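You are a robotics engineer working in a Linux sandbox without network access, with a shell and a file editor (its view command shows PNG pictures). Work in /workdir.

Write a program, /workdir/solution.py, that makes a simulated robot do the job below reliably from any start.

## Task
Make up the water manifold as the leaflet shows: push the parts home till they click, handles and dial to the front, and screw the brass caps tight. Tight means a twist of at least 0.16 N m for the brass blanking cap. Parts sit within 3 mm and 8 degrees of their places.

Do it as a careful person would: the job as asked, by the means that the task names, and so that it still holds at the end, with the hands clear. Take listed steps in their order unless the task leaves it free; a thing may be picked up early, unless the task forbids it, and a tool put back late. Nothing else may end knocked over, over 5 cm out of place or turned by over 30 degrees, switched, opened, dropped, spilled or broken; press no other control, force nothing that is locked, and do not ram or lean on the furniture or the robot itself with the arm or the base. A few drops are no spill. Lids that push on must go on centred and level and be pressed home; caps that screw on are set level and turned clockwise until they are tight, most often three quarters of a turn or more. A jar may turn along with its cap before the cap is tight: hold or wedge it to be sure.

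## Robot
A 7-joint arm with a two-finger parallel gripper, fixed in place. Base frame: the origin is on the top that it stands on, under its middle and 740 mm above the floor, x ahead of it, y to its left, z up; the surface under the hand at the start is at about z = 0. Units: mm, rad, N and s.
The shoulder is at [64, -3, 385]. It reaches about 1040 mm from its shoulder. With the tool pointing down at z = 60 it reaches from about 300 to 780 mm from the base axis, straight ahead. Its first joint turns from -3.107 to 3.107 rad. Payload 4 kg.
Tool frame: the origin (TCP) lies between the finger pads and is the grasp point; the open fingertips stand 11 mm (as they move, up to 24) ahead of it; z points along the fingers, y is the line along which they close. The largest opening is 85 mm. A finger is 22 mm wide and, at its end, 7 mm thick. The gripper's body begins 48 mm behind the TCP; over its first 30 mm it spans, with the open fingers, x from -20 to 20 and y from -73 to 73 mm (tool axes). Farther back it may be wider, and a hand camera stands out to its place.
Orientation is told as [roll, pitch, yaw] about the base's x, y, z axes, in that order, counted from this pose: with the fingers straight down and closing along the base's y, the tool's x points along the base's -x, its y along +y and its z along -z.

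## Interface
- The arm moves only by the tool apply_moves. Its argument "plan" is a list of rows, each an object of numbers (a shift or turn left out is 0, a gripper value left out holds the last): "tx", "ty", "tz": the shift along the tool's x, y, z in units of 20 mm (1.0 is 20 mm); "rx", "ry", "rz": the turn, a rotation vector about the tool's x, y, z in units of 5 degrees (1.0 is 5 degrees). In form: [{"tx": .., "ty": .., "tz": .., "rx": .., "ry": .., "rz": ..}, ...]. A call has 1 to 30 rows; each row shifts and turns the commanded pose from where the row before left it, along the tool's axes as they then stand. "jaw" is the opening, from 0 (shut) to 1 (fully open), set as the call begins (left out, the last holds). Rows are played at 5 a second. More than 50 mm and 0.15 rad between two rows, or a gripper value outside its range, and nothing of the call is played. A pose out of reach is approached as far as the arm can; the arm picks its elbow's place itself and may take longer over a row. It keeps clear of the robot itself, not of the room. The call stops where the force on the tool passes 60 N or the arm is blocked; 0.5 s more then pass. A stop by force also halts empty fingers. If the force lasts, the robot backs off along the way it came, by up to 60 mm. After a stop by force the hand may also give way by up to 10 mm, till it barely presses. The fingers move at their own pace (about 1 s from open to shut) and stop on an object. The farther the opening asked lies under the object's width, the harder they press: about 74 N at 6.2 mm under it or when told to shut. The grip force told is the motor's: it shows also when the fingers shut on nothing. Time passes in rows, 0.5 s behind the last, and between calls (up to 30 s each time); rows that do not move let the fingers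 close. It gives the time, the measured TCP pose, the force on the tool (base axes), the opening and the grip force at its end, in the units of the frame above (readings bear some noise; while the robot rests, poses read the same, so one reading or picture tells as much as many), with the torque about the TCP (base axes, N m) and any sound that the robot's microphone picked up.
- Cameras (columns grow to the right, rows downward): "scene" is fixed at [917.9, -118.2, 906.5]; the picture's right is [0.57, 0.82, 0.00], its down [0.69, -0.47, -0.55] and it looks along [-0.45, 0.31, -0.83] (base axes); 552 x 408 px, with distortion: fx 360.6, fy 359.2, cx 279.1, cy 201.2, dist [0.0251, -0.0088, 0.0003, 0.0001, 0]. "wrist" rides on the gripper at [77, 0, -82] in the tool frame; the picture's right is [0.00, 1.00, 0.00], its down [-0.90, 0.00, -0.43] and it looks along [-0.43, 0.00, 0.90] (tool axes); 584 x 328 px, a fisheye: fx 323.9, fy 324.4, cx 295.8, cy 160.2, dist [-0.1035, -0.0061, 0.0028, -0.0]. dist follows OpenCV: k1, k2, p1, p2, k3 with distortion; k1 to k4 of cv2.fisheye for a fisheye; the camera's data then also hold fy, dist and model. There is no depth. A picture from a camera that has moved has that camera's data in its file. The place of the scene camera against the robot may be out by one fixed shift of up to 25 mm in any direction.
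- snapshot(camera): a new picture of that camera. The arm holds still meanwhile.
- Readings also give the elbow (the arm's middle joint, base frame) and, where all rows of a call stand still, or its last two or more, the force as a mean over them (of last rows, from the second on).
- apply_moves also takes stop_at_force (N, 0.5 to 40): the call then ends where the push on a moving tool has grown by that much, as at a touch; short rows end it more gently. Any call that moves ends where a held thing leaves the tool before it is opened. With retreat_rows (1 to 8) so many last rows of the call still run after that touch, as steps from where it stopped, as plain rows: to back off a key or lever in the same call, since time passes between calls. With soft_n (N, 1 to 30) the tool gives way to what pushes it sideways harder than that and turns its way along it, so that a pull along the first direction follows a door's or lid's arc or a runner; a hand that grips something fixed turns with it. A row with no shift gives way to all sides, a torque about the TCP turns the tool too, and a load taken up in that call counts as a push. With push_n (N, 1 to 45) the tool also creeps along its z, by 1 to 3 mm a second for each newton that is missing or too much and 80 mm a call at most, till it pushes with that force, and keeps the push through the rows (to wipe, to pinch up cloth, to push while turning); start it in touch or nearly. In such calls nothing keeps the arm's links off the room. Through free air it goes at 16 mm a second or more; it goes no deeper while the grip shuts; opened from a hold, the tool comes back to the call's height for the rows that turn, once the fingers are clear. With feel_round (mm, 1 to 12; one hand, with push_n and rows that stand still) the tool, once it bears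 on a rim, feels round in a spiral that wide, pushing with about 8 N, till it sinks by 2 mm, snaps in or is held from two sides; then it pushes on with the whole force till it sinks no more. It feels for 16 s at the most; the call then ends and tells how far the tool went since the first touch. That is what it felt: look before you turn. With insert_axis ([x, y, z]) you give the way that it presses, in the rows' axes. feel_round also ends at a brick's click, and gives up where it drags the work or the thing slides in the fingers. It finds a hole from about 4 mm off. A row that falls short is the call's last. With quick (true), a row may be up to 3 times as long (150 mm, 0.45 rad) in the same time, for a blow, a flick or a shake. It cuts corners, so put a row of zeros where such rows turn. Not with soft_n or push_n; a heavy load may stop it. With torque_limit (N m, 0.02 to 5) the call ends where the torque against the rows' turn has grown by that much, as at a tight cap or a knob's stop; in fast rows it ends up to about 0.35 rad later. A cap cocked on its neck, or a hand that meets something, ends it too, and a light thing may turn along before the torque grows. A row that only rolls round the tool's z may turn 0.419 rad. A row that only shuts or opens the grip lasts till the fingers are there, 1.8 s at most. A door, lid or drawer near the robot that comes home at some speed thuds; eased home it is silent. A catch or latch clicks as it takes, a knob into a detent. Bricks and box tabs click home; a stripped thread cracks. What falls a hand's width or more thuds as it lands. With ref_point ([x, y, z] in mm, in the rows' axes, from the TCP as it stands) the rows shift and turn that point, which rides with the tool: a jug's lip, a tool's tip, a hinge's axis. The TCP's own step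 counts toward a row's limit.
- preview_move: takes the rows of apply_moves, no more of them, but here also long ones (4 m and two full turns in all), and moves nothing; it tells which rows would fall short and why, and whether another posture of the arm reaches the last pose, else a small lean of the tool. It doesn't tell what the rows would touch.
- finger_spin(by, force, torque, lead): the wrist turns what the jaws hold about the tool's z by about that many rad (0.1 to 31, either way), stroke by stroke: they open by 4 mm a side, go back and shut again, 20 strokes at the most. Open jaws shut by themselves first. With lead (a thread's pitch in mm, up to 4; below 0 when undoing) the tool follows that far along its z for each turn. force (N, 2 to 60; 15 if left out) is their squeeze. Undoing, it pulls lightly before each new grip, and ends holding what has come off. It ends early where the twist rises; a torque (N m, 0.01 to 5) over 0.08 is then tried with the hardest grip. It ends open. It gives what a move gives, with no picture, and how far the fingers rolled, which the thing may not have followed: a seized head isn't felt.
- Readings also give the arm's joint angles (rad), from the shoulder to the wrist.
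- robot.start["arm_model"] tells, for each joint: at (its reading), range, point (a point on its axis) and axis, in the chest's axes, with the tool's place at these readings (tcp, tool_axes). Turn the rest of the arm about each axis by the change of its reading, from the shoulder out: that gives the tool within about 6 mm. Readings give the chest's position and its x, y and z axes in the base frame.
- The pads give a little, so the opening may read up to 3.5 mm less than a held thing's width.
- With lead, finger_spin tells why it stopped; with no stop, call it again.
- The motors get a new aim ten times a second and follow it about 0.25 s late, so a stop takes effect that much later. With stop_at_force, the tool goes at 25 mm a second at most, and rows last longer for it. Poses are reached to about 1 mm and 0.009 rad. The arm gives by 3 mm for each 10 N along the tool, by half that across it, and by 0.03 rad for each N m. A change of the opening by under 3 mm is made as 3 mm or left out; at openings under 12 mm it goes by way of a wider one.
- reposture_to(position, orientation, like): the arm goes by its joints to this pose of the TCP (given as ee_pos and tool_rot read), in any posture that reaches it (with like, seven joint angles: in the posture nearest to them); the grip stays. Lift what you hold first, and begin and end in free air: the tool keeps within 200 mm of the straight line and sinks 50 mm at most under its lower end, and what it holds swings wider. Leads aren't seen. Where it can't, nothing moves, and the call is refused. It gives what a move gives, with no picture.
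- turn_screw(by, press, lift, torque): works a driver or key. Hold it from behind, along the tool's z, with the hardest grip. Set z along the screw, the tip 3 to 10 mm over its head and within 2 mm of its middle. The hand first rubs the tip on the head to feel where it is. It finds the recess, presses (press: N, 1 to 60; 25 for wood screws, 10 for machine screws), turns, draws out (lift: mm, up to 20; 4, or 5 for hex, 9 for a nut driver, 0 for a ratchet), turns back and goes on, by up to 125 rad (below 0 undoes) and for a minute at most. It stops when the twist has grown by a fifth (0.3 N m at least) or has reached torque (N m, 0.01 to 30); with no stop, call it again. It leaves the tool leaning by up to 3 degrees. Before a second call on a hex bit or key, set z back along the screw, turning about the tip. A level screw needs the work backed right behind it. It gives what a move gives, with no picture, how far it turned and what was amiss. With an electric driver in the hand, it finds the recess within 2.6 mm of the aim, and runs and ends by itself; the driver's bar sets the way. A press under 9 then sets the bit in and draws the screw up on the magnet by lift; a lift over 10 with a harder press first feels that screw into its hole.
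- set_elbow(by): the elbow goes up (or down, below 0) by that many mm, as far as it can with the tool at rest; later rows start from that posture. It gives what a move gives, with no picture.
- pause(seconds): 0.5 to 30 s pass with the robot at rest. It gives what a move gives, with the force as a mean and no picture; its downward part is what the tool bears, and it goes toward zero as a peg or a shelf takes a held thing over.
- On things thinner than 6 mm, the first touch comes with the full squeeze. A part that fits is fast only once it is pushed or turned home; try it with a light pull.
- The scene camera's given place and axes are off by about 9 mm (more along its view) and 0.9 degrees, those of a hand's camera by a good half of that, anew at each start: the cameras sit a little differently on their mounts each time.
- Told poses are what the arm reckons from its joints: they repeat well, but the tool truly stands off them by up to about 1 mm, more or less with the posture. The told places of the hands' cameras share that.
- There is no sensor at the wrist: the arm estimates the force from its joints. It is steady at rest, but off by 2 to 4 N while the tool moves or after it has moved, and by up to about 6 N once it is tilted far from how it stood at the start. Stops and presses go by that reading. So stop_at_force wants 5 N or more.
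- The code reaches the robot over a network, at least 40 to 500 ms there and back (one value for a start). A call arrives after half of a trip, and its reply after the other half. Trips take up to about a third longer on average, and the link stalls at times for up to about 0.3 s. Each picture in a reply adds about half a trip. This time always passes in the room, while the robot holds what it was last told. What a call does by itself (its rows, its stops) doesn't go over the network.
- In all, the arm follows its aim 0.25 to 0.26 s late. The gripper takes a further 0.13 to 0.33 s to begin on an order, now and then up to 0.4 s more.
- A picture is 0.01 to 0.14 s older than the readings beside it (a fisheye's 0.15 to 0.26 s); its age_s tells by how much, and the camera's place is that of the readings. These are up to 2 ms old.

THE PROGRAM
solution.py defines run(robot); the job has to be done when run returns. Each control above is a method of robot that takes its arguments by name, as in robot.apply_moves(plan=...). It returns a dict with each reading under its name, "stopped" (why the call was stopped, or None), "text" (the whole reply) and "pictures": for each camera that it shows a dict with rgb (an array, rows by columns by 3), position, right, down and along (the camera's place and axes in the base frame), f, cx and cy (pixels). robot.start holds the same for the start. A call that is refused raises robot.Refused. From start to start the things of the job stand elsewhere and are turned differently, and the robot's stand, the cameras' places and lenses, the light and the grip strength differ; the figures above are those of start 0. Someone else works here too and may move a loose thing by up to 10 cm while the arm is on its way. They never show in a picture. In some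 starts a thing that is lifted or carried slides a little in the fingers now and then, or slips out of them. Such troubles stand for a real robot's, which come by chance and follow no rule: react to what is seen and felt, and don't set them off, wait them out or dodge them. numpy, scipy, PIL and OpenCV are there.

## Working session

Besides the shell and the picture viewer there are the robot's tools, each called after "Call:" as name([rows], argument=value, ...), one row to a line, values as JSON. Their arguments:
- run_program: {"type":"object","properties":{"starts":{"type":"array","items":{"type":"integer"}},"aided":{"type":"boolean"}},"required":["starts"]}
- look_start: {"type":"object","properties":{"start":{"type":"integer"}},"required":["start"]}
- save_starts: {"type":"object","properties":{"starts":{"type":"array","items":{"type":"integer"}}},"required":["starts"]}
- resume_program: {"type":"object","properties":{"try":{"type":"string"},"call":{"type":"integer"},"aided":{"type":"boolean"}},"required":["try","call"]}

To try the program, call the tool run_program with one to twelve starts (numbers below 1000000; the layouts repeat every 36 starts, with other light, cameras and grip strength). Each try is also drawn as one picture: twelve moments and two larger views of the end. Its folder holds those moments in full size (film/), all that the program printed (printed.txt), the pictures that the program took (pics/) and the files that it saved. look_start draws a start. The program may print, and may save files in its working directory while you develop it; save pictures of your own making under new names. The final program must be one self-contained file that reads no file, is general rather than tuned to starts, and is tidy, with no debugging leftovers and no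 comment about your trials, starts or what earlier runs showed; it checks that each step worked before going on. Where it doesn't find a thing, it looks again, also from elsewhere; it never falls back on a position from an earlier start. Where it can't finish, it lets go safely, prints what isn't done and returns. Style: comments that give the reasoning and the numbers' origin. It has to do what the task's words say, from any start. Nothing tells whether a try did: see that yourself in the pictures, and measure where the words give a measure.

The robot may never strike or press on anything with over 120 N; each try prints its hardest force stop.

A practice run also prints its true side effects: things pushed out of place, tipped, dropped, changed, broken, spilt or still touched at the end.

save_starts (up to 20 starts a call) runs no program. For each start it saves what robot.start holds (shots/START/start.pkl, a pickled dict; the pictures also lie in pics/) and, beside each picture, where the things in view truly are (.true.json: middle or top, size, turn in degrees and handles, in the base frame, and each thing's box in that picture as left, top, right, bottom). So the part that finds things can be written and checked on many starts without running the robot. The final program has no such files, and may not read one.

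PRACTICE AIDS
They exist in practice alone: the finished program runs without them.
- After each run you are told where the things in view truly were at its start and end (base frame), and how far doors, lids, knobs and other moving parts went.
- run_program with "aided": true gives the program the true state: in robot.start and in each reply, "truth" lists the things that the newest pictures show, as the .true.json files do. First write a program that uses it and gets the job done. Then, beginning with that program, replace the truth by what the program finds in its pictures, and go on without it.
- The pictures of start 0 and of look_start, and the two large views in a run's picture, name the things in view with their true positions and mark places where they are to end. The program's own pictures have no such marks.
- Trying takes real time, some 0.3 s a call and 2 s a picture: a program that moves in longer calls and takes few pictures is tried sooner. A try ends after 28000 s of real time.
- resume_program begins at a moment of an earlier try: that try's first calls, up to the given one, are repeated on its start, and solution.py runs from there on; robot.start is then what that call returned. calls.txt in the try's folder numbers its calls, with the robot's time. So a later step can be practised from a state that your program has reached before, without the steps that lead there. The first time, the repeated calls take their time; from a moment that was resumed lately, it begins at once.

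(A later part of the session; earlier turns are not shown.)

Call:
run_program(starts=[99,109,82,93,113,116,87,92,107,74,86,89])

```text
start 99: the program ran to its end; ended at 1930 s after 816 calls; force stops 0; side effects: none; picture: runs/055_start99/film.png
truly, at the start (base frame, mm): long copper pipe middle [298.0, 520.0, 54.0], turned -90.0 degrees; short copper pipe middle [298.0, 376.0, 39.0], turned -90.0 degrees; long copper pipe middle [298.0, 472.0, 54.0], turned -90.0 degrees; short copper pipe middle [298.0, 424.0, 39.0], turned -90.0 degrees; blue service valve middle [141.0, -179.0, 14.0], turned 55.0 degrees; red service valve middle [300.0, 164.0, 14.0], turned 22.0 degrees; green service valve middle [344.0, -81.0, 14.0], turned -125.0 degrees; brass blanking cap middle [276.0, -33.0, 9.0], turned 9.0 degrees; brass blanking cap middle [251.0, -166.0, 9.0], turned -87.0 degrees; brass blanking cap middle [235.0, -276.0, 9.0], turned 130.0 degrees; straight coupler middle [435.0, 440.0, 13.0], turned 158.0 degrees; test gauge middle [238.0, 368.0, 48.0], turned -11.0 degrees; manifold leaflet middle [540.0, 172.0, 133.0], turned -96.0 degrees
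truly, at the end (base frame, mm): long copper pipe middle [213.0, 147.0, 97.0], turned -127.0 degrees; long copper pipe middle [213.0, 279.0, 97.0], turned -80.0 degrees; short copper pipe middle [213.0, 81.0, 82.0], turned -130.0 degrees; blue service valve middle [206.0, 279.0, 153.0], turned -90.0 degrees; red service valve middle [206.0, 213.0, 123.0], turned -90.0 degrees; green service valve middle [206.0, 147.0, 153.0], turned -91.0 degrees; brass blanking cap middle [213.0, 213.0, 154.0], turned -108.0 degrees; brass blanking cap middle [213.0, 279.0, 184.0], turned -165.0 degrees; brass blanking cap middle [213.0, 147.0, 184.0], turned 29.0 degrees; straight coupler middle [213.0, 81.0, 117.0], turned -28.0 degrees; test gauge middle [213.0, 81.0, 169.0], turned 90.0 degrees; manifold leaflet middle [541.0, 172.0, 133.0], turned -96.0 degrees
#217 swing refused [1.4, 0.29, 0.4, 2.18, -0.18, 0.7, -0.52] [1.26, 0.14, 0.0, 2.23, 0.28, 0.68, -0.92] reposture_to was refused: it found no way there; nothing moved
#250 swing refused [0.52, 0.48, -0.04, 2.31, -1.24, 0.46, -0.78] [1.19, 0.45, 0.35, 2.37, 1.28, -0.5, 2.53] reposture_to was refused: it found no way there; nothing moved
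#251 trouble: stopped in row 15: the held thing left the tool; the commanded pose is now the measured one
#341 swing refused [-0.42, 1.08, -0.0, 1.64, -0.13, 1.11, -0.09] [-0.84, 0.93, -1.05, 2.26, 0.07, 0.86, 2.05] reposture_to was refused: it found no way there; nothing moved
#794 trouble: the hand cannot turn the gauge
#801 trouble: the hand cannot turn the gauge
#808 trouble: the hand cannot turn the gauge
#815 trouble: the hand cannot turn the gauge
#816 not done: gauge

start 109: the program ran to its end; ended at 2017 s after 789 calls; force stops 0; side effects: none; picture: runs/055_start109/film.png
truly, at the start (base frame, mm): long copper pipe middle [649.0, 228.0, 54.0], turned -135.0 degrees; short copper pipe middle [547.0, 126.0, 39.0], turned -135.0 degrees; long copper pipe middle [615.0, 194.0, 54.0], turned -135.0 degrees; short copper pipe middle [581.0, 160.0, 39.0], turned -135.0 degrees; blue service valve middle [215.0, 39.0, 14.0], turned 169.0 degrees; red service valve middle [227.0, -255.0, 14.0], turned 114.0 degrees; green service valve middle [307.0, 194.0, 14.0], turned -91.0 degrees; brass blanking cap middle [162.0, -110.0, 9.0], turned -170.0 degrees; brass blanking cap middle [87.0, -145.0, 9.0], turned 35.0 degrees; straight coupler middle [497.0, 23.0, 13.0], turned -19.0 degrees; test gauge middle [746.0, 147.0, 12.0], turned -7.0 degrees
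truly, at the end (base frame, mm): long copper pipe middle [325.0, 24.0, 97.0], turned -159.0 degrees; short copper pipe middle [372.0, 71.0, 82.0], turned -137.0 degrees; long copper pipe middle [419.0, 117.0, 97.0], turned -126.0 degrees; short copper pipe middle [279.0, -23.0, 82.0], turned 143.0 degrees; blue service valve middle [414.0, 122.0, 153.0], turned -132.0 degrees; red service valve middle [367.0, 75.0, 123.0], turned -135.0 degrees; green service valve middle [320.0, 29.0, 153.0], turned -135.0 degrees; brass blanking cap middle [372.0, 71.0, 154.0], turned 66.0 degrees; brass blanking cap middle [419.0, 117.0, 184.0], turned -38.0 degrees; brass blanking cap middle [325.0, 24.0, 184.0], turned 131.0 degrees; straight coupler middle [279.0, -23.0, 117.0], turned -39.0 degrees; test gauge middle [279.0, -23.0, 167.0], turned -135.0 degrees; manifold leaflet middle [548.0, -128.0, 133.0], turned -135.0 degrees
#157 trouble: stopped in row 7: the held thing left the tool; the commanded pose is now the measured one
#178 swing refused [0.22, 1.26, -1.05, 2.12, 1.21, 1.37, 2.54] [1.41, 1.02, 0.7, 1.91, -0.32, 0.75, -2.04] reposture_to was refused: it found no way there; nothing moved
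#272 swing refused [-1.4, 0.98, -0.0, 2.14, 1.48, -0.67, -0.71] [-1.83, 0.65, -0.69, 2.1, -0.57, 0.48, 1.14] reposture_to was refused: it found no way there; nothing moved
#274 swing refused [-1.3, 0.53, 0.04, 2.12, 2.07, -0.79, -1.54] [-1.22, 0.48, 0.0, 2.06, -0.89, 0.87, 1.25] reposture_to was refused: it found no way there; nothing moved
#789 DONE t=2016 cpu=115 pics=69

start 82: the program ran to its end; ended at 1944 s after 750 calls; force stops 0; side effects: none; picture: runs/055_start82/film.png
truly, at the start (base frame, mm): long copper pipe middle [649.0, 228.0, 54.0], turned -135.0 degrees; short copper pipe middle [547.0, 126.0, 39.0], turned -135.0 degrees; long copper pipe middle [615.0, 194.0, 54.0], turned -135.0 degrees; short copper pipe middle [581.0, 160.0, 39.0], turned -135.0 degrees; blue service valve middle [219.0, -350.0, 14.0], turned -103.0 degrees; green service valve middle [410.0, -20.0, 14.0], turned -132.0 degrees; brass blanking cap middle [209.0, -133.0, 9.0], turned -180.0 degrees; brass blanking cap middle [299.0, -208.0, 9.0], turned -126.0 degrees; straight coupler middle [534.0, 36.0, 13.0], turned -95.0 degrees; test gauge middle [745.0, 84.0, 12.0], turned 108.0 degrees
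truly, at the end (base frame, mm): long copper pipe middle [419.0, 117.0, 97.0], turned -137.0 degrees; short copper pipe middle [372.0, 71.0, 82.0], turned -121.0 degrees; long copper pipe middle [325.0, 24.0, 97.0], turned -143.0 degrees; short copper pipe middle [279.0, -23.0, 82.0], turned 137.0 degrees; blue service valve middle [414.0, 122.0, 153.0], turned -135.0 degrees; red service valve middle [367.0, 75.0, 123.0], turned -134.0 degrees; green service valve middle [320.0, 29.0, 153.0], turned -133.0 degrees; brass blanking cap middle [419.0, 117.0, 184.0], turned 60.0 degrees; brass blanking cap middle [372.0, 71.0, 154.0], turned 117.0 degrees; brass blanking cap middle [325.0, 24.0, 184.0], turned 60.0 degrees; straight coupler middle [279.0, -23.0, 117.0], turned -100.0 degrees; test gauge middle [279.0, -23.0, 167.0], turned -136.0 degrees; manifold leaflet middle [529.0, -227.0, 133.0], turned -128.0 degrees
#28 swing refused [1.0, -0.26, -0.05, 2.14, 0.11, 1.11, -0.92] [-0.64, -0.21, 0.0, 2.18, 0.42, 1.37, -2.09] reposture_to was refused: it found no way there; nothing moved
#325 swing refused [-1.54, 0.93, -0.39, 2.36, -0.61, 0.75, 2.83] [-0.78, 1.01, 0.71, 2.42, -1.0, 1.43, -2.65] reposture_to was refused: it found no way there; nothing moved
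#750 DONE t=1943 cpu=115 pics=67

start 93: the program ran to its end; ended at 1838 s after 803 calls; force stops 0; side effects: none; picture: runs/055_start93/film.png
truly, at the start (base frame, mm): long copper pipe middle [649.0, 228.0, 54.0], turned -135.0 degrees; short copper pipe middle [547.0, 126.0, 39.0], turned -135.0 degrees; long copper pipe middle [615.0, 194.0, 54.0], turned -135.0 degrees; short copper pipe middle [581.0, 160.0, 39.0], turned -135.0 degrees; red service valve middle [157.0, 125.0, 14.0], turned 146.0 degrees; green service valve middle [109.0, -254.0, 14.0], turned -166.0 degrees; brass blanking cap middle [275.0, -157.0, 9.0], turned -132.0 degrees; brass blanking cap middle [121.0, -158.0, 9.0], turned -166.0 degrees; brass blanking cap middle [145.0, -440.0, 9.0], turned 66.0 degrees; straight coupler middle [320.0, 292.0, 13.0], turned 127.0 degrees; test gauge middle [705.0, 60.0, 12.0], turned -68.0 degrees; manifold leaflet middle [535.0, -184.0, 133.0], turned -125.0 degrees
truly, at the end (base frame, mm): long copper pipe middle [325.0, 24.0, 97.0], turned -159.0 degrees; short copper pipe middle [372.0, 71.0, 82.0], turned -135.0 degrees; long copper pipe middle [419.0, 117.0, 97.0], turned -126.0 degrees; short copper pipe middle [279.0, -23.0, 82.0], turned 138.0 degrees; blue service valve middle [414.0, 122.0, 153.0], turned -136.0 degrees; red service valve middle [367.0, 75.0, 123.0], turned -134.0 degrees; green service valve middle [321.0, 29.0, 153.0], turned -135.0 degrees; brass blanking cap middle [372.0, 71.0, 154.0], turned 92.0 degrees; brass blanking cap middle [419.0, 117.0, 184.0], turned 112.0 degrees; brass blanking cap middle [325.0, 24.0, 184.0], turned -127.0 degrees; straight coupler middle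 [279.0, -23.0, 117.0], turned -101.0 degrees; test gauge middle [279.0, -23.0, 167.0], turned -135.0 degrees; manifold leaflet middle [535.0, -184.0, 133.0], turned -125.0 degrees
#28 swing refused [1.12, -0.21, 0.01, 2.11, 0.14, 1.1, -0.99] [-0.67, -0.21, 0.0, 2.18, 0.48, 1.22, -1.76] reposture_to was refused: it found no way there; nothing moved
#299 swing refused [-1.36, 1.0, 0.02, 1.84, 0.0, 0.91, 0.03] [-1.4, 0.79, -0.69, 2.37, -0.59, 0.69, 2.59] reposture_to was refused: it found no way there; nothing moved
#803 DONE t=1838 cpu=134 pics=78

start 113: the program ran to its end; ended at 560 s after 242 calls; force stops 0; side effects: none; picture: runs/055_start113/film.png
truly, at the start (base frame, mm): long copper pipe middle [298.0, 20.0, 54.0], turned -90.0 degrees; short copper pipe middle [298.0, -124.0, 39.0], turned -90.0 degrees; long copper pipe middle [298.0, -28.0, 54.0], turned -90.0 degrees; short copper pipe middle [298.0, -76.0, 39.0], turned -90.0 degrees; blue service valve middle [76.0, -340.0, 14.0], turned -13.0 degrees; red service valve middle [84.0, -565.0, 14.0], turned -72.0 degrees; green service valve middle [102.0, -464.0, 14.0], turned -168.0 degrees; brass blanking cap middle [247.0, -565.0, 9.0], turned -121.0 degrees; brass blanking cap middle [320.0, -628.0, 9.0], turned -62.0 degrees; brass blanking cap middle [355.0, -736.0, 9.0], turned -104.0 degrees; straight coupler middle [342.0, -91.0, 13.0], turned -15.0 degrees; test gauge middle [471.0, -40.0, 12.0], turned -40.0 degrees; manifold leaflet middle [501.0, -344.0, 133.0], turned -87.0 degrees
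truly, at the end (base frame, mm): long copper pipe middle [213.0, -221.0, 97.0], turned -146.0 degrees; short copper pipe middle [213.0, -419.0, 82.0], turned -124.0 degrees; long copper pipe middle [213.0, -353.0, 97.0], turned -147.0 degrees; short copper pipe middle [213.0, -287.0, 82.0], turned -114.0 degrees; blue service valve middle [211.0, -215.0, 154.0], turned -163.0 degrees; red service valve middle [84.0, -565.0, 14.0], turned -72.0 degrees; green service valve middle [102.0, -464.0, 14.0], turned -167.0 degrees; brass blanking cap middle [247.0, -565.0, 9.0], turned -121.0 degrees; brass blanking cap middle [320.0, -628.0, 9.0], turned -62.0 degrees; brass blanking cap middle [355.0, -736.0, 9.0], turned -104.0 degrees; straight coupler middle [342.0, -91.0, 13.0], turned -15.0 degrees; test gauge middle [471.0, -40.0, 12.0], turned -40.0 degrees; manifold leaflet middle [501.0, -344.0, 133.0], turned -87.0 degrees
#8 swing refused [0.03, 0.04, 0.04, 1.53, -0.0, 1.08, 0.01] [-1.01, -0.19, 0.0, 2.27, 0.14, 0.63, -0.29] reposture_to was refused: it found no way there; nothing moved
#166 trouble: stopped in row 7: the held thing left the tool; the commanded pose is now the measured one
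#171 swing refused [-1.62, 1.02, 0.03, 1.44, -0.13, 1.46, -0.09] [-1.67, -0.33, 0.0, 2.25, -0.07, 0.78, 0.15] reposture_to was refused: it found no way there; nothing moved
#207 swing refused [-1.65, 0.83, -0.29, 2.11, -1.61, -0.44, 1.34] [-1.16, 0.76, 0.35, 2.1, -0.02, 0.21, -0.31] reposture_to was refused: it found no way there; nothing moved
#209 swing refused [-1.68, 0.79, -0.39, 2.08, -1.91, -0.54, 1.68] [-1.21, 0.67, 0.0, 1.9, 0.3, 0.85, -0.39] reposture_to was refused: it found no way there; nothing moved
#210 trouble: stopped in row 19: the arm was blocked; the commanded pose is now the measured one
#212 swing refused [-1.85, 0.81, -1.06, 1.84, -2.41, -1.01, 2.27] [-1.6, 0.87, 0.0, 2.24, -0.51, -0.5, 0.03] reposture_to was refused: it found no way there; nothing moved
#234 swing refused [-1.49, 0.77, 0.34, 2.35, 1.58, -0.44, 0.8] [-2.46, 0.66, -0.69, 2.35, -0.62, 0.83, 2.55] reposture_to was refused: it found no way there; nothing moved
#241 trouble: no place from which to look
#242 trouble: no place from which to look
#242 not done: blue valve, red valve, green valve, coupler, cap, cap, cap, gauge

start 116: the program ran to its end; ended at 1720 s after 766 calls; force stops 0; side effects: none; picture: runs/055_start116/film.png
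truly, at the start (base frame, mm): long copper pipe middle [267.0, 154.0, 54.0], turned -45.0 degrees; short copper pipe middle [369.0, 52.0, 39.0], turned -45.0 degrees; long copper pipe middle [301.0, 120.0, 54.0], turned -45.0 degrees; short copper pipe middle [335.0, 86.0, 39.0], turned -45.0 degrees; blue service valve middle [485.0, -312.0, 14.0], turned 11.0 degrees; red service valve middle [590.0, -370.0, 14.0], turned 48.0 degrees; green service valve middle [614.0, -289.0, 14.0], turned -118.0 degrees; brass blanking cap middle [611.0, -174.0, 9.0], turned -41.0 degrees; brass blanking cap middle [755.0, -276.0, 9.0], turned 141.0 degrees; brass blanking cap middle [803.0, -313.0, 9.0], turned 92.0 degrees; straight coupler middle [196.0, -181.0, 13.0], turned -80.0 degrees; test gauge middle [280.0, 32.0, 12.0], turned 155.0 degrees; manifold leaflet middle [684.0, 31.0, 133.0], turned -26.0 degrees
truly, at the end (base frame, mm): long copper pipe middle [471.0, -170.0, 97.0], turned -113.0 degrees; short copper pipe middle [518.0, -216.0, 82.0], turned -78.0 degrees; long copper pipe middle [378.0, -76.0, 97.0], turned -89.0 degrees; short copper pipe middle [424.0, -123.0, 82.0], turned -98.0 degrees; blue service valve middle [373.0, -81.0, 153.0], turned -46.0 degrees; red service valve middle [419.0, -128.0, 123.0], turned -45.0 degrees; green service valve middle [466.0, -174.0, 153.0], turned -44.0 degrees; brass blanking cap middle [424.0, -123.0, 154.0], turned 121.0 degrees; brass blanking cap middle [378.0, -76.0, 184.0], turned -12.0 degrees; brass blanking cap middle [471.0, -170.0, 184.0], turned -87.0 degrees; straight coupler middle [518.0, -216.0, 117.0], turned -91.0 degrees; test gauge middle [518.0, -216.0, 167.0], turned -45.0 degrees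; manifold leaflet middle [684.0, 31.0, 133.0], turned -26.0 degrees
#711 swing refused [-0.42, 0.97, 0.06, 2.09, -1.19, -0.53, 0.1] [-0.73, 0.7, 0.0, 1.92, -0.4, 0.52, -0.88] reposture_to was refused: it found no way there; nothing moved
#766 DONE t=1720 cpu=101 pics=66

start 87: the program ran to its end; ended at 2205 s after 893 calls; force stops 0; side effects: none; picture: runs/055_start87/film.png
truly, at the start (base frame, mm): long copper pipe middle [130.0, 248.0, 54.0], turned 0.0 degrees; short copper pipe middle [274.0, 248.0, 39.0], turned 0.0 degrees; long copper pipe middle [178.0, 248.0, 54.0], turned 0.0 degrees; short copper pipe middle [226.0, 248.0, 39.0], turned 0.0 degrees; blue service valve middle [603.0, 86.0, 14.0], turned -118.0 degrees; red service valve middle [745.0, -37.0, 14.0], turned -119.0 degrees; green service valve middle [752.0, 404.0, 14.0], turned -150.0 degrees; brass blanking cap middle [706.0, 268.0, 9.0], turned -64.0 degrees; brass blanking cap middle [786.0, 299.0, 9.0], turned 39.0 degrees; brass blanking cap middle [768.0, 126.0, 9.0], turned -146.0 degrees; straight coupler middle [361.0, 9.0, 13.0], turned 162.0 degrees; test gauge middle [184.0, 70.0, 12.0], turned -50.0 degrees; manifold leaflet middle [456.0, 473.0, 133.0], turned -16.0 degrees
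truly, at the end (base frame, mm): long copper pipe middle [503.0, 163.0, 97.0], turned -59.0 degrees; long copper pipe middle [371.0, 163.0, 97.0], turned -46.0 degrees; short copper pipe middle [437.0, 163.0, 82.0], turned -24.0 degrees; blue service valve middle [371.0, 156.0, 153.0], turned 1.0 degrees; red service valve middle [437.0, 156.0, 123.0], turned 0.0 degrees; green service valve middle [503.0, 156.0, 153.0], turned 1.0 degrees; brass blanking cap middle [437.0, 163.0, 154.0], turned 89.0 degrees; brass blanking cap middle [503.0, 163.0, 184.0], turned -154.0 degrees; straight coupler middle [569.0, 163.0, 117.0], turned 133.0 degrees; test gauge middle [569.0, 163.0, 167.0], turned 0.0 degrees; manifold leaflet middle [456.0, 473.0, 133.0], turned -16.0 degrees
#164 swing refused [-0.18, 0.94, -0.09, 1.78, -1.11, 0.47, 2.23] [-0.0, 0.95, -0.35, 1.93, -1.64, -0.78, 0.53] reposture_to was refused: it found no way there; nothing moved
#186 swing refused [-0.2, 0.9, 0.02, 2.04, 1.71, -0.47, -0.91] [0.08, 0.65, 0.0, 1.82, -0.28, 0.86, 0.88] reposture_to was refused: it found no way there; nothing moved
#296 trouble: the hand finds no hold on the green valve
#300 trouble: the hand finds no hold on the green valve
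#304 trouble: the hand finds no hold on the green valve
#340 swing refused [-0.28, 0.96, -0.03, 2.0, 1.37, -0.51, -0.39] [0.06, 0.82, 0.0, 1.8, -0.38, 0.52, 1.3] reposture_to was refused: it found no way there; nothing moved
#391 trouble: the jaws closed to 0 mm, which is not the coupler
#787 trouble: something stands in the arm's way
#893 DONE t=2204 cpu=132 pics=82

start 92: the program ran to its end; ended at 964 s after 454 calls; force stops 0; side effects: none; picture: runs/055_start92/film.png
truly, at the start (base frame, mm): long copper pipe middle [720.0, -198.0, 54.0], turned -180.0 degrees; short copper pipe middle [576.0, -198.0, 39.0], turned -180.0 degrees; long copper pipe middle [672.0, -198.0, 54.0], turned -180.0 degrees; short copper pipe middle [624.0, -198.0, 39.0], turned -180.0 degrees; blue service valve middle [218.0, -259.0, 14.0], turned 33.0 degrees; red service valve middle [167.0, -68.0, 14.0], turned 48.0 degrees; green service valve middle [323.0, 7.0, 14.0], turned -54.0 degrees; brass blanking cap middle [182.0, -164.0, 9.0], turned -146.0 degrees; brass blanking cap middle [39.0, -173.0, 9.0], turned 144.0 degrees; brass blanking cap middle [37.0, -292.0, 9.0], turned -107.0 degrees; straight coupler middle [501.0, 135.0, 13.0], turned 96.0 degrees; test gauge middle [602.0, -147.0, 12.0], turned 92.0 degrees; manifold leaflet middle [498.0, -380.0, 133.0], turned 173.0 degrees
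truly, at the end (base frame, mm): long copper pipe middle [479.0, -113.0, 97.0], turned 171.0 degrees; short copper pipe middle [413.0, -113.0, 82.0], turned -166.0 degrees; long copper pipe middle [347.0, -113.0, 97.0], turned 166.0 degrees; short copper pipe middle [281.0, -113.0, 82.0], turned -127.0 degrees; blue service valve middle [479.0, -106.0, 153.0], turned -180.0 degrees; red service valve middle [413.0, -106.0, 123.0], turned 180.0 degrees; green service valve middle [347.0, -106.0, 153.0], turned 179.0 degrees; brass blanking cap middle [115.0, -104.0, 9.0], turned -145.0 degrees; brass blanking cap middle [39.0, -173.0, 9.0], turned 144.0 degrees; brass blanking cap middle [37.0, -292.0, 9.0], turned -107.0 degrees; straight coupler middle [281.0, -113.0, 117.0], turned 3.0 degrees; test gauge middle [602.0, -147.0, 12.0], turned 92.0 degrees
#240 swing refused [0.08, 0.91, 1.05, 2.24, -0.68, 1.19, -2.4] [-1.04, 0.82, -0.7, 2.07, 0.31, 0.99, 2.45] reposture_to was refused: it found no way there; nothing moved
#364 trouble: the held thing left the tool; the commanded pose is now the measured one
#382 swing refused [0.69, 1.12, 0.05, 1.63, -1.56, -0.65, 0.55] [0.15, 0.72, 0.0, 1.86, 0.78, 0.54, -1.76] reposture_to was refused: it found no way there; nothing moved
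#425 trouble: the jaws closed to 0 mm, which is not the cap
#447 trouble: out of reach
#448 trouble: out of reach
#451 trouble: out of reach
#453 trouble: out of reach
#454 not done: cap, cap, cap, gauge

start 107: the program ran to its end; ended at 732 s after 382 calls; force stops 0; side effects: none; picture: runs/055_start107/film.png
truly, at the start (base frame, mm): long copper pipe middle [720.0, 298.0, 54.0], turned -135.0 degrees; short copper pipe middle [618.0, 197.0, 39.0], turned -135.0 degrees; long copper pipe middle [686.0, 264.0, 54.0], turned -135.0 degrees; short copper pipe middle [652.0, 231.0, 39.0], turned -135.0 degrees; blue service valve middle [409.0, -55.0, 14.0], turned 84.0 degrees; red service valve middle [156.0, -67.0, 14.0], turned 105.0 degrees; green service valve middle [521.0, 88.0, 14.0], turned 101.0 degrees; brass blanking cap middle [320.0, -102.0, 9.0], turned -157.0 degrees; brass blanking cap middle [338.0, -234.0, 9.0], turned -128.0 degrees; brass blanking cap middle [198.0, -299.0, 9.0], turned 124.0 degrees; straight coupler middle [320.0, 187.0, 13.0], turned 32.0 degrees; test gauge middle [671.0, 180.0, 12.0], turned 133.0 degrees; manifold leaflet middle [654.0, -79.0, 133.0], turned -128.0 degrees
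truly, at the end (base frame, mm): long copper pipe middle [396.0, 95.0, 97.0], turned -135.0 degrees; short copper pipe middle [349.0, 48.0, 82.0], turned -152.0 degrees; long copper pipe middle [489.0, 188.0, 97.0], turned -140.0 degrees; short copper pipe middle [443.0, 141.0, 82.0], turned -127.0 degrees; blue service valve middle [485.0, 193.0, 153.0], turned -135.0 degrees; red service valve middle [438.0, 146.0, 123.0], turned -134.0 degrees; green service valve middle [401.0, 100.0, 154.0], turned 133.0 degrees; brass blanking cap middle [320.0, -102.0, 9.0], turned -157.0 degrees; brass blanking cap middle [338.0, -234.0, 9.0], turned -128.0 degrees; brass blanking cap middle [198.0, -299.0, 9.0], turned 124.0 degrees; straight coupler middle [320.0, 187.0, 13.0], turned 32.0 degrees; test gauge middle [671.0, 180.0, 12.0], turned 133.0 degrees; manifold leaflet middle [654.0, -79.0, 133.0], turned -128.0 degrees
#179 swing refused [0.54, 0.88, -0.32, 2.03, -1.57, -0.28, 2.09] [0.81, 0.87, 0.0, 1.78, 0.55, 0.65, 0.14] reposture_to was refused: it found no way there; nothing moved
#335 trouble: something stands in the arm's way
#371 trouble: something stands in the arm's way
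#376 trouble: something stands in the arm's way
#381 trouble: something stands in the arm's way
#382 not done: green valve, coupler, cap, cap, cap, gauge

start 74: the program ran to its end; ended at 2046 s after 796 calls; force stops 0; side effects: none; picture: runs/055_start74/film.png
truly, at the start (base frame, mm): long copper pipe middle [298.0, 620.0, 54.0], turned -90.0 degrees; short copper pipe middle [298.0, 476.0, 39.0], turned -90.0 degrees; long copper pipe middle [298.0, 572.0, 54.0], turned -90.0 degrees; short copper pipe middle [298.0, 524.0, 39.0], turned -90.0 degrees; blue service valve middle [42.0, 351.0, 14.0], turned -177.0 degrees; red service valve middle [390.0, -199.0, 14.0], turned -84.0 degrees; green service valve middle [417.0, 80.0, 14.0], turned 122.0 degrees; brass blanking cap middle [242.0, 75.0, 9.0], turned -67.0 degrees; brass blanking cap middle [200.0, -87.0, 9.0], turned -124.0 degrees; brass blanking cap middle [361.0, -120.0, 9.0], turned 114.0 degrees; straight coupler middle [363.0, 267.0, 13.0], turned 151.0 degrees; test gauge middle [360.0, 453.0, 12.0], turned -12.0 degrees
truly, at the end (base frame, mm): long copper pipe middle [213.0, 247.0, 97.0], turned -107.0 degrees; short copper pipe middle [213.0, 313.0, 82.0], turned -83.0 degrees; long copper pipe middle [213.0, 379.0, 97.0], turned -94.0 degrees; short copper pipe middle [213.0, 181.0, 82.0], turned -109.0 degrees; blue service valve middle [206.0, 379.0, 153.0], turned -91.0 degrees; red service valve middle [206.0, 313.0, 123.0], turned -89.0 degrees; green service valve middle [206.0, 247.0, 153.0], turned -90.0 degrees; brass blanking cap middle [213.0, 379.0, 184.0], turned -130.0 degrees; brass blanking cap middle [213.0, 247.0, 184.0],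 turned 141.0 degrees; brass blanking cap middle [213.0, 313.0, 154.0], turned 23.0 degrees; straight coupler middle [213.0, 181.0, 117.0], turned -58.0 degrees; test gauge middle [213.0, 181.0, 167.0], turned -87.0 degrees; manifold leaflet middle [533.0, 357.0, 133.0], turned -97.0 degrees
#796 DONE t=2045 cpu=111 pics=71

start 86: the program ran to its end; ended at 823 s after 395 calls; force stops 0; side effects: none; picture: runs/055_start86/film.png
truly, at the start (base frame, mm): long copper pipe middle [197.0, 225.0, 54.0], turned -45.0 degrees; short copper pipe middle [298.0, 123.0, 39.0], turned -45.0 degrees; long copper pipe middle [230.0, 191.0, 54.0], turned -45.0 degrees; short copper pipe middle [264.0, 157.0, 39.0], turned -45.0 degrees; blue service valve middle [496.0, -337.0, 14.0], turned 75.0 degrees; red service valve middle [587.0, -387.0, 14.0], turned -93.0 degrees; green service valve middle [553.0, -90.0, 14.0], turned -98.0 degrees; brass blanking cap middle [608.0, -140.0, 9.0], turned -42.0 degrees; brass blanking cap middle [673.0, -224.0, 9.0], turned -43.0 degrees; brass blanking cap middle [817.0, -348.0, 9.0], turned 64.0 degrees; straight coupler middle [256.0, -137.0, 13.0], turned 102.0 degrees; test gauge middle [275.0, 310.0, 12.0], turned 16.0 degrees; manifold leaflet middle [593.0, 176.0, 133.0], turned -35.0 degrees
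truly, at the end (base frame, mm): long copper pipe middle [307.0, -6.0, 97.0], turned -101.0 degrees; short copper pipe middle [447.0, -146.0, 82.0], turned -88.0 degrees; long copper pipe middle [400.0, -99.0, 97.0], turned -109.0 degrees; blue service valve middle [302.0, -11.0, 153.0], turned -42.0 degrees; red service valve middle [349.0, -57.0, 123.0], turned -45.0 degrees; green service valve middle [395.0, -104.0, 153.0], turned -45.0 degrees; brass blanking cap middle [608.0, -140.0, 9.0], turned -42.0 degrees; brass blanking cap middle [673.0, -224.0, 9.0], turned -43.0 degrees; brass blanking cap middle [817.0, -348.0, 9.0], turned 64.0 degrees; straight coupler middle [256.0, -137.0, 13.0], turned 102.0 degrees; test gauge middle [275.0, 310.0, 12.0], turned 16.0 degrees
#332 trouble: a close look does not bear out the coupler
#353 trouble: a close look does not bear out the coupler
#374 trouble: a close look does not bear out the coupler
#395 trouble: a close look does not bear out the coupler
#395 not done: coupler, cap, cap, cap, gauge

start 89: the program ran to its end; ended at 1843 s after 790 calls; force stops 0; side effects: none; picture: runs/055_start89/film.png
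truly, at the start (base frame, mm): long copper pipe middle [130.0, 248.0, 54.0], turned 0.0 degrees; short copper pipe middle [274.0, 248.0, 39.0], turned 0.0 degrees; long copper pipe middle [178.0, 248.0, 54.0], turned 0.0 degrees; short copper pipe middle [226.0, 248.0, 39.0], turned 0.0 degrees; blue service valve middle [565.0, 68.0, 14.0], turned -179.0 degrees; red service valve middle [781.0, 295.0, 14.0], turned 171.0 degrees; green service valve middle [487.0, 269.0, 14.0], turned -83.0 degrees; brass blanking cap middle [626.0, 252.0, 9.0], turned 122.0 degrees; brass blanking cap middle [773.0, 138.0, 9.0], turned -9.0 degrees; brass blanking cap middle [809.0, 220.0, 9.0], turned 118.0 degrees; straight coupler middle [68.0, 440.0, 13.0], turned 159.0 degrees; test gauge middle [159.0, 347.0, 12.0], turned 140.0 degrees; manifold leaflet middle [569.0, 472.0, 133.0], turned 3.0 degrees
truly, at the end (base frame, mm): long copper pipe middle [371.0, 163.0, 97.0], turned -50.0 degrees; long copper pipe middle [503.0, 163.0, 97.0], turned -40.0 degrees; short copper pipe middle [437.0, 163.0, 82.0], turned -39.0 degrees; blue service valve middle [371.0, 156.0, 153.0], turned 2.0 degrees; red service valve middle [437.0, 156.0, 123.0], turned 1.0 degrees; green service valve middle [503.0, 156.0, 153.0], turned 0.0 degrees; brass blanking cap middle [437.0, 163.0, 154.0], turned -176.0 degrees; brass blanking cap middle [503.0, 163.0, 184.0], turned -58.0 degrees; straight coupler middle [569.0, 163.0, 117.0], turned -89.0 degrees; test gauge middle [569.0, 163.0, 167.0], turned 0.0 degrees; manifold leaflet middle [569.0, 472.0, 133.0], turned 3.0 degrees
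#130 trouble: the held thing left the tool; the commanded pose is now the measured one
#149 swing refused [1.02, 0.98, -0.23, 2.23, -1.37, -0.9, -0.02] [0.5, 0.64, 0.0, 2.05, -0.25, 0.38, -1.3] reposture_to was refused: it found no way there; nothing moved
#790 DONE t=1843 cpu=99 pics=68
```

```bash
cd /workdir; cp -r src src_055; sed -n '/^#20[3-9] /,/^#215 /p' runs/055_start113/log.txt | cut -c1-330 | sed 's/{.position.*like/like/' | head -40; echo; sed -n '/^#230 /,$p' runs/055_start113/log.txt | sed "s/{'position.*'like'/like/" | cut -c1-330
```

```text
#203 475.6 apply_moves7 {'stop_at_force': 25} p=[-25.8, -465.7, 57.6] F=[2.6, 2.3, -2.1] w=41.5 q=[-1.6, 0.9, 0.0, 2.2, -0.4, -0.5, -0.1]  
#204 478.5 reposture_to like': [-1.5230559001304957, 0.8864565886899314, 0.0, 2.1744127190314915, -0.7770929961795938, -0.3402446169884136, 0.36872403024565376]} p=[10.5, -450.
#205 480.9 reposture_to like': [-1.483831252138141, 0.813312399364087, 0.0, 2.1503421214291816, -1.2590852162390624, -0.2485842116257673, 0.8948427663038037]} p=[26.7, -441.8, 7
#206 483.4 reposture_to like': [-1.6949506007809874, 0.8405852762114563, -0.35127018649665015, 2.1107757420080455, -1.6020605093474374, -0.48864435755100477, 1.339472908938017]}
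>> swing refused [-1.65, 0.83, -0.29, 2.11, -1.61, -0.44, 1.34] [-1.16, 0.76, 0.35, 2.1, -0.02, 0.21, -0.31] reposture_to was refused: it found no way there; nothing moved
#208 486.3 apply_moves8  p=[58.7, -419.9, 97.8] F=[0.8, 3.1, -1.5] w=41.5 q=[-1.7, 0.8, -0.4, 2.1, -1.9, -0.5, 1.7]  
>> swing refused [-1.68, 0.79, -0.39, 2.08, -1.91, -0.54, 1.68] [-1.21, 0.67, 0.0, 1.9, 0.3, 0.85, -0.39] reposture_to was refused: it found no way there; nothing moved
#210 491.4 apply_moves19  p=[229.1, -374.1, 137.4] F=[1.1, 0.0, -0.3] w=41.3 q=[-1.8, 0.9, -0.9, 1.9, -2.3, -0.8, 2.2]  stopped in row 19: the arm was blocked; the commanded pose is now the measured one
>> trouble: stopped in row 19: the arm was blocked; the commanded pose is now the measured one
#211 492.9 apply_moves3  p=[228.6, -374.1, 210.2] F=[1.4, -0.4, -0.8] w=41.3 q=[-1.8, 0.8, -1.1, 1.8, -2.4, -1.0, 2.3]  
>> swing refused [-1.85, 0.81, -1.06, 1.84, -2.41, -1.01, 2.27] [-1.6, 0.87, 0.0, 2.24, -0.51, -0.5, 0.03] reposture_to was refused: it found no way there; nothing moved
#213 497.3 apply_moves15  p=[-25.1, -466.7, 73.6] F=[1.1, 1.9, -2.3] w=41.3 q=[-1.9, 1.0, -0.5, 2.2, -0.9, -0.7, 0.5]  
#214 500.0 apply_moves9 {'stop_at_force': 7} p=[-25.5, -467.0, 33.2] F=[1.2, 3.2, -2.4] w=41.3 q=[-1.9, 1.1, -0.5, 2.2, -0.8, -0.8, 0.5]  
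#215 501.6 apply_moves7 {'stop_at_force': 7} p=[-25.5, -467.1, 32.8] F=[1.2, 3.0, -0.9] w=41.3 q=[-1.9, 1.1, -0.5, 2.2, -0.8, -0.8, 0.5]  stopped in row 4: the force on the tool changed by as much as was asked; the commanded pose now lies on the row's line, as far along as the tool got

#230 532.7 apply_moves6 {'stop_at_force': 25} p=[-24.2, -467.3, 56.9] F=[1.6, 2.8, -3.2] w=42.0 q=[-1.1, 1.1, 0.7, 2.3, 0.3, -0.6, 2.0]  
#231 536.1 reposture_to like: [-1.139309920592943, 0.9517722518781123, 0.7132827386906295, 2.3376730448721124, 1.012531862457908, -0.5640613952398138, 1.3689619628000822]} p=[12.6, -391.4, 59.6] F=[0.7, -0.4, -1.2] w=42.0 q=[-1.1, 1.0, 0.7, 2.3, 1.0, -0.6, 1.4]  
#232 538.0 reposture_to like: [-1.4169577626911014, 0.8170240172050388, 0.3595488048292369, 2.3370134088953205, 0.999179589565139, -0.3352319371764, 1.4300406059874882]} p=[29.1, -365.9, 62.0] F=[1.0, -0.3, -2.0] w=42.0 q=[-1.4, 0.8, 0.4, 2.3, 1.0, -0.3, 1.4]  
#233 540.9 reposture_to like: [-1.4846806724438286, 0.7744931240270341, 0.3504298414011899, 2.3493679300362107, 1.5928178231416164, -0.441362318857443, 0.7926251317578953]} p=[67.5, -319.5, 74.8] F=[0.8, 1.0, 0.0] w=42.0 q=[-1.5, 0.8, 0.3, 2.4, 1.6, -0.4, 0.8]  
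>> swing refused [-1.49, 0.77, 0.34, 2.35, 1.58, -0.44, 0.8] [-2.46, 0.66, -0.69, 2.35, -0.62, 0.83, 2.55] reposture_to was refused: it found no way there; nothing moved
#235 546.1 apply_moves20  p=[199.4, -216.9, 264.8] F=[-1.6, 0.5, -0.4] w=42.0 q=[-1.6, 0.6, 0.5, 2.4, 2.2, -1.3, -0.0]  
#236 547.4 apply_moves2  p=[199.5, -216.5, 211.0] F=[-1.4, -0.3, -0.9] w=42.0 q=[-1.6, 0.8, 0.5, 2.4, 2.1, -1.3, 0.1]  
#237 549.0 apply_moves4 {'stop_at_force': 7} p=[199.4, -216.5, 201.9] F=[-2.4, 0.6, -0.1] w=42.0 q=[-1.6, 0.8, 0.5, 2.4, 2.1, -1.2, 0.2]  
#238 550.5 apply_moves3 {'stop_at_force': 7} p=[199.5, -217.0, 195.1] F=[-2.8, 0.7, -0.4] w=42.0 q=[-1.6, 0.8, 0.5, 2.4, 2.1, -1.2, 0.2]  
#239 552.9 apply_moves8 {'stop_at_force': 7} p=[198.7, -217.0, 172.9] F=[-1.1, 0.1, -0.2] w=42.0 q=[-1.6, 0.9, 0.4, 2.4, 2.0, -1.2, 0.3]  
>>   insert blue valve: touched False at [-0.5 -0.3  7. ] F [-1.1  0.1 -0.2] [ 0.3 -0.3]
#240 554.4 apply_moves1 {'jaw': 0.6470588235294118} p=[199.3, -217.6, 172.9] F=[-1.3, 0.3, 0.0] w=55.2 q=[-1.6, 0.9, 0.4, 2.4, 2.0, -1.2, 0.3]  
#241 555.6 apply_moves2  p=[199.4, -216.5, 232.9] F=[-1.9, 0.8, -0.9] w=55.2 q=[-1.6, 0.7, 0.5, 2.4, 2.2, -1.3, 0.1]  
>> trouble: no place from which to look
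#242 559.6 apply_moves2  p=[199.0, -216.3, 282.7] F=[-1.6, 0.2, -1.2] w=55.2 q=[-1.6, 0.5, 0.5, 2.4, 2.2, -1.4, -0.1]  
>> trouble: no place from which to look
>> not done: blue valve, red valve, green valve, coupler, cap, cap, cap, gauge
```

```bash
cd /workdir && f(){ sed -n "/^#$2 /,/^#$3 /p" runs/055_start$1/log.txt | sed "s/{'position.*\]}//" | cut -c1-220; echo; }; f 92 416 454; f 107 326 340; f 107 362 376
```

```text
#416 890.8 reposture_to  p=[146.0, -82.4, 133.7] F=[-1.7, 1.3, -3.1] w=52.4 q=[-0.4, 0.7, -0.0, 2.4, 0.2, 0.6, -1.5]  
#417 895.7 reposture_to  p=[142.6, -202.1, 124.8] F=[-1.2, -0.1, -1.3] w=52.4 q=[-1.7, 0.7, -0.0, 2.3, -0.6, 0.6, -0.2]  
#418 896.7 apply_moves1  p=[142.6, -201.7, 106.1] F=[-0.6, -0.6, -2.2] w=52.4 q=[-1.7, 0.8, -0.0, 2.3, -0.6, 0.6, -0.1]  
#419 898.0 pause {'seconds': 0.5} p=[142.7, -201.6, 106.4] F=[-0.7, -0.6, -1.9] w=52.4 q=[-1.7, 0.8, -0.0, 2.3, -0.6, 0.6, -0.1]  
#420 snapshot 42 pick/logged
#421 902.6 apply_moves16 {'stop_at_force': 9} p=[170.4, -173.7, 39.0] F=[0.4, 0.2, -1.4] w=52.4 q=[-1.8, 1.0, -0.2, 2.4, -0.8, 0.2, -0.0]  
#422 904.1 apply_moves4 {'stop_at_force': 9} p=[174.4, -171.1, 28.4] F=[-1.0, -1.9, -1.0] w=52.4 q=[-1.8, 1.1, -0.3, 2.4, -0.8, 0.2, 0.0]  
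#423 906.1 apply_moves1 {'jaw': 0.0} p=[174.4, -171.2, 28.4] F=[-0.9, -1.8, -0.9] w=0.0 q=[-1.8, 1.1, -0.3, 2.4, -0.8, 0.2, 0.0]  
#424 907.9 apply_moves1 {'jaw': 0.611764705882353} p=[174.4, -171.2, 28.4] F=[-0.9, -1.9, -1.0] w=52.4 q=[-1.8, 1.1, -0.3, 2.4, -0.8, 0.2, 0.0]  
#425 909.2 apply_moves3  p=[142.1, -201.7, 106.8] F=[-0.6, 0.1, -1.5] w=52.4 q=[-1.7, 0.8, -0.0, 2.3, -0.6, 0.6, -0.1]  
>> trouble: the jaws closed to 0 mm, which is not the cap
#426 910.5 apply_moves3  p=[143.0, -201.5, 156.7] F=[-1.6, 0.1, -2.0] w=52.4 q=[-1.6, 0.6, 0.0, 2.3, -0.5, 0.7, -0.2]  
#427 912.2 apply_moves1 {'jaw': 1.0} p=[143.0, -201.5, 156.4] F=[-1.3, -0.1, -1.9] w=85.2 q=[-1.6, 0.6, 0.0, 2.3, -0.5, 0.7, -0.2]  
#428 919.0 reposture_to  p=[211.2, -177.1, 123.4] F=[-0.3, 1.6, -1.9] w=85.2 q=[-0.6, 0.7, 0.0, 2.3, 0.3, 0.6, -2.3]  
#429 920.3 pause {'seconds': 0.5} p=[211.1, -177.1, 123.5] F=[-0.2, 1.8, -1.9] w=85.2 q=[-0.6, 0.7, 0.0, 2.3, 0.3, 0.6, -2.3]  
#430 snapshot 43 inspect/logged
#431 923.2 reposture_to  p=[171.6, -192.3, 124.5] F=[0.3, 1.3, -2.2] w=85.2 q=[-1.1, 0.6, 0.0, 2.4, -0.1, 0.4, -1.7]  
#432 924.5 pause {'seconds': 0.5} p=[171.7, -192.1, 124.3] F=[0.4, 1.3, -2.2] w=85.2 q=[-1.1, 0.6, 0.0, 2.4, -0.1, 0.4, -1.7]  
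#433 snapshot 44 look_aslant/logged
#434 928.6 reposture_to  p=[142.4, -152.9, 116.2] F=[-0.7, 1.1, -2.3] w=85.2 q=[-0.9, 0.7, -0.0, 2.3, 0.2, 0.6, -1.9]  
#435 929.9 pause {'seconds': 0.5} p=[142.4, -152.9, 116.2] F=[-0.8, 1.2, -2.3] w=85.2 q=[-0.9, 0.7, -0.0, 2.3, 0.2, 0.6, -1.9]  
#436 snapshot 45 inspect/logged
#437 933.2 reposture_to  p=[76.9, -161.5, 111.1] F=[-1.0, 0.9, -1.9] w=85.2 q=[-1.7, 0.7, 0.0, 2.4, -0.2, 0.5, -1.3]  
#438 934.5 pause {'seconds': 0.5} p=[77.0, -161.5, 111.2] F=[-1.0, 0.9, -1.9] w=85.2 q=[-1.7, 0.7, 0.0, 2.4, -0.2, 0.5, -1.3]  
#439 snapshot 46 look_aslant/logged
>>   cap end [0.   0.03 0.04]
#440 940.5 apply_moves1 {'jaw': 0.611764705882353} p=[77.0, -161.5, 111.2] F=[-1.0, 0.9, -1.9] w=52.4 q=[-1.7, 0.7, 0.0, 2.4, -0.2, 0.5, -1.3]  
#441 945.4 reposture_to  p=[158.5, -137.0, 106.7] F=[-1.6, 2.2, -3.1] w=52.4 q=[-0.7, 0.8, 0.0, 2.3, 0.2, 0.6, 0.0]  
#442 946.6 pause {'seconds': 0.5} p=[158.4, -137.0, 106.7] F=[-1.5, 2.3, -3.0] w=52.4 q=[-0.7, 0.8, 0.0, 2.3, 0.2, 0.6, 0.0]  
#443 snapshot 47 pick/logged
#444 951.4 apply_moves16 {'stop_at_force': 9} p=[124.0, -117.5, 38.2] F=[-0.5, 2.1, -2.1] w=52.4 q=[-0.7, 1.0, 0.1, 2.4, 0.2, 0.3, 0.0]  
#445 952.9 apply_moves4 {'stop_at_force': 9} p=[119.2, -114.7, 29.2] F=[-1.3, 2.7, -2.4] w=52.4 q=[-0.7, 1.0, 0.1, 2.4, 0.2, 0.2, 0.0]  
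#446 954.7 apply_moves1 {'jaw': 0.0} p=[119.7, -115.2, 29.0] F=[-0.9, 2.7, -1.9] w=31.6 q=[-0.7, 1.0, 0.1, 2.4, 0.2, 0.2, 0.0]  
#447 956.4 apply_moves6 {'stop_at_force': 25} p=[119.7, -115.3, 48.9] F=[-0.1, 2.6, -2.8] w=31.6 q=[-0.7, 1.0, 0.1, 2.4, 0.2, 0.3, 0.0]  OUT OF REACH
>> trouble: out of reach
#448 957.4 apply_moves4  p=[119.6, -115.2, 48.8] F=[0.0, 2.4, -2.8] w=31.6 q=[-0.7, 1.0, 0.1, 2.4, 0.2, 0.3, 0.0]  OUT OF REACH
>> trouble: out of reach
#449 958.9 apply_moves1 {'jaw': 0.5247058823529412} p=[119.6, -115.3, 48.8] F=[-0.1, 2.6, -2.6] w=44.4 q=[-0.7, 1.0, 0.1, 2.4, 0.2, 0.3, 0.0]  
#450 959.9 apply_moves2  p=[119.5, -114.9, 61.4] F=[-0.4, 1.8, -3.2] w=44.4 q=[-0.7, 0.9, 0.1, 2.4, 0.2, 0.3, 0.0]  OUT OF REACH
#451 961.0 apply_moves3  p=[119.6, -114.9, 61.3] F=[-0.2, 1.7, -3.4] w=44.4 q=[-0.7, 0.9, 0.1, 2.4, 0.2, 0.3, 0.0]  OUT OF REACH
>> trouble: out of reach
#452 961.9 apply_moves2  p=[119.6, -114.9, 61.3] F=[-0.3, 1.7, -3.6] w=44.4 q=[-0.7, 0.9, 0.1, 2.4, 0.2, 0.3, 0.0]  OUT OF REACH
#453 963.0 apply_moves4  p=[119.6, -114.9, 61.3] F=[-0.3, 1.5, -3.5] w=44.4 q=[-0.7, 0.9, 0.1, 2.4, 0.2, 0.3, 0.0]  OUT OF REACH
>> trouble: out of reach
#454 964.0 apply_moves2  p=[119.6, -114.9, 61.3] F=[-0.3, 1.7, -3.6] w=44.4 q=[-0.7, 0.9, 0.1, 2.4, 0.2, 0.3, 0.0]  OUT OF REACH

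#326 636.8 pause {'seconds': 0.5} p=[375.2, 343.0, 128.3] F=[1.3, 0.2, 0.1] w=85.3 q=[0.8, 0.7, -0.0, 2.2, 0.1, -0.2, -0.0]  
#327 snapshot 32 inspect/logged
#328 640.6 apply_moves1 {'jaw': 0.7176470588235294} p=[375.1, 342.9, 128.2] F=[1.5, -0.1, 0.1] w=61.3 q=[0.8, 0.7, -0.0, 2.2, 0.1, -0.2, -0.0]  
#329 642.2 reposture_to  p=[368.9, 319.8, 104.6] F=[0.8, 0.0, -0.4] w=61.3 q=[0.7, 0.8, -0.0, 2.4, 0.3, -0.5, 0.0]  
#330 643.3 pause {'seconds': 0.5} p=[369.1, 319.9, 104.7] F=[0.9, 0.1, -0.3] w=61.3 q=[0.7, 0.8, -0.0, 2.4, 0.3, -0.5, 0.0]  
#331 snapshot 33 pick/logged
#332 647.5 apply_moves16 {'stop_at_force': 9} p=[388.8, 353.7, 36.9] F=[1.4, -0.1, 0.5] w=61.3 q=[0.7, 1.0, -0.0, 2.2, 0.3, -0.6, 0.0]  
#333 648.9 apply_moves4 {'stop_at_force': 9} p=[391.4, 358.3, 27.1] F=[-0.2, 0.0, -0.3] w=61.3 q=[0.7, 1.0, -0.0, 2.2, 0.3, -0.6, 0.0]  
#334 651.0 apply_moves1 {'jaw': 0.0} p=[391.9, 358.3, 27.4] F=[0.3, 1.3, 1.4] w=41.6 q=[0.7, 1.0, -0.0, 2.2, 0.3, -0.6, 0.0]  
#335 652.8 apply_moves6 {'stop_at_force': 25} p=[391.4, 359.1, 56.5] F=[1.6, 0.3, -1.7] w=41.6 q=[0.7, 0.9, -0.0, 2.2, 0.3, -0.5, 0.0]  
>> trouble: something stands in the arm's way
#336 654.4 reposture_to  p=[390.9, 357.9, 71.9] F=[0.2, 0.3, -0.2] w=41.6 q=[0.7, 0.9, -0.0, 2.2, 0.3, -0.5, 0.0]  
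#337 656.8 apply_moves9 {'stop_at_force': 7} p=[391.3, 358.4, 32.1] F=[0.8, 0.7, -1.4] w=41.6 q=[0.7, 1.0, 0.0, 2.2, 0.3, -0.6, 0.0]  
#338 658.4 apply_moves6 {'stop_at_force': 7} p=[391.3, 358.7, 27.6] F=[0.7, -0.4, 0.9] w=41.6 q=[0.7, 1.0, 0.0, 2.2, 0.3, -0.6, 0.0]  stopped in row 5: the force on the tool changed by as much as was asked; the commanded
#339 659.7 apply_moves1 {'jaw': 0.6423529411764706} p=[391.2, 358.7, 27.5] F=[0.8, -0.2, 0.4] w=55.1 q=[0.7, 1.0, 0.0, 2.2, 0.3, -0.6, 0.0]  
#340 660.7 apply_moves2  p=[391.3, 357.0, 87.8] F=[1.2, -0.9, -0.5] w=55.1 q=[0.7, 0.8, -0.0, 2.2, 0.3, -0.4, 0.0]  

#362 703.8 apply_moves8 {'stop_at_force': 7} p=[392.4, 109.4, 172.3] F=[3.3, 2.2, 0.0] w=41.6 q=[1.1, 0.9, 0.0, 2.2, -2.0, -1.0, 0.0]  
>>   insert green valve: touched False at [0.3 0.1 6.8] F [3.3 2.2 0. ] [0.2 0.1]
#363 705.0 apply_moves1 {'jaw': 0.6423529411764706} p=[392.1, 109.4, 172.3] F=[3.8, 2.2, 0.7] w=55.1 q=[1.1, 0.9, 0.0, 2.2, -2.0, -1.0, 0.0]  
#364 706.2 apply_moves3  p=[391.3, 108.9, 232.4] F=[2.6, 1.3, -0.1] w=55.1 q=[1.1, 0.7, -0.0, 2.2, -2.0, -1.1, 0.2]  
#365 709.3 apply_moves1 {'jaw': 1.0} p=[391.4, 109.0, 231.9] F=[2.5, 1.3, -0.3] w=85.3 q=[1.1, 0.7, -0.0, 2.2, -2.0, -1.1, 0.2]  
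#366 710.7 reposture_to  p=[377.2, 115.4, 237.4] F=[3.1, 0.8, -0.1] w=85.3 q=[1.1, 0.6, -0.0, 2.3, -2.0, -1.0, 0.4]  
#367 711.7 reposture_to  p=[369.1, 120.9, 242.1] F=[2.1, 1.5, 0.2] w=85.3 q=[1.1, 0.5, -0.0, 2.3, -2.1, -1.0, 0.5]  
#368 712.8 reposture_to  p=[359.9, 127.9, 247.6] F=[2.7, -0.5, -0.6] w=85.3 q=[1.1, 0.4, -0.0, 2.3, -2.1, -0.9, 0.5]  
#369 713.9 reposture_to  p=[350.8, 135.3, 255.1] F=[1.3, 0.6, -0.1] w=85.3 q=[1.1, 0.4, -0.0, 2.4, -2.1, -0.9, 0.7]  
#370 715.0 pause {'seconds': 0.5} p=[350.8, 135.6, 255.2] F=[1.3, 0.7, -0.2] w=85.3 q=[1.1, 0.4, -0.0, 2.4, -2.1, -0.9, 0.7]  
#371 snapshot 36 looks_at_seat/logged
>>   front green valve: -92.5 colour 0.91 edge 0.68
>> trouble: something stands in the arm's way
#372 717.9 apply_moves3  p=[350.3, 135.6, 304.9] F=[1.5, 1.5, -0.3] w=85.3 q=[1.0, 0.2, -0.1, 2.3, -2.2, -1.0, 0.9]  
#373 719.8 reposture_to  p=[351.3, 135.7, 279.6] F=[2.5, 0.4, 1.6] w=85.3 q=[1.0, 0.3, -0.1, 2.3, -2.2, -0.9, 0.8]  
#374 720.9 reposture_to  p=[350.4, 135.7, 255.1] F=[2.6, 0.6, 0.0] w=85.3 q=[1.1, 0.4, -0.1, 2.4, -2.1, -0.9, 0.7]  
#375 721.9 pause {'seconds': 0.5} p=[350.5, 135.6, 255.5] F=[2.6, 0.6, -0.1] w=85.3 q=[1.1, 0.4, -0.1, 2.4, -2.1, -0.9, 0.7]  
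#376 snapshot 37 looks_at_seat/logged
```

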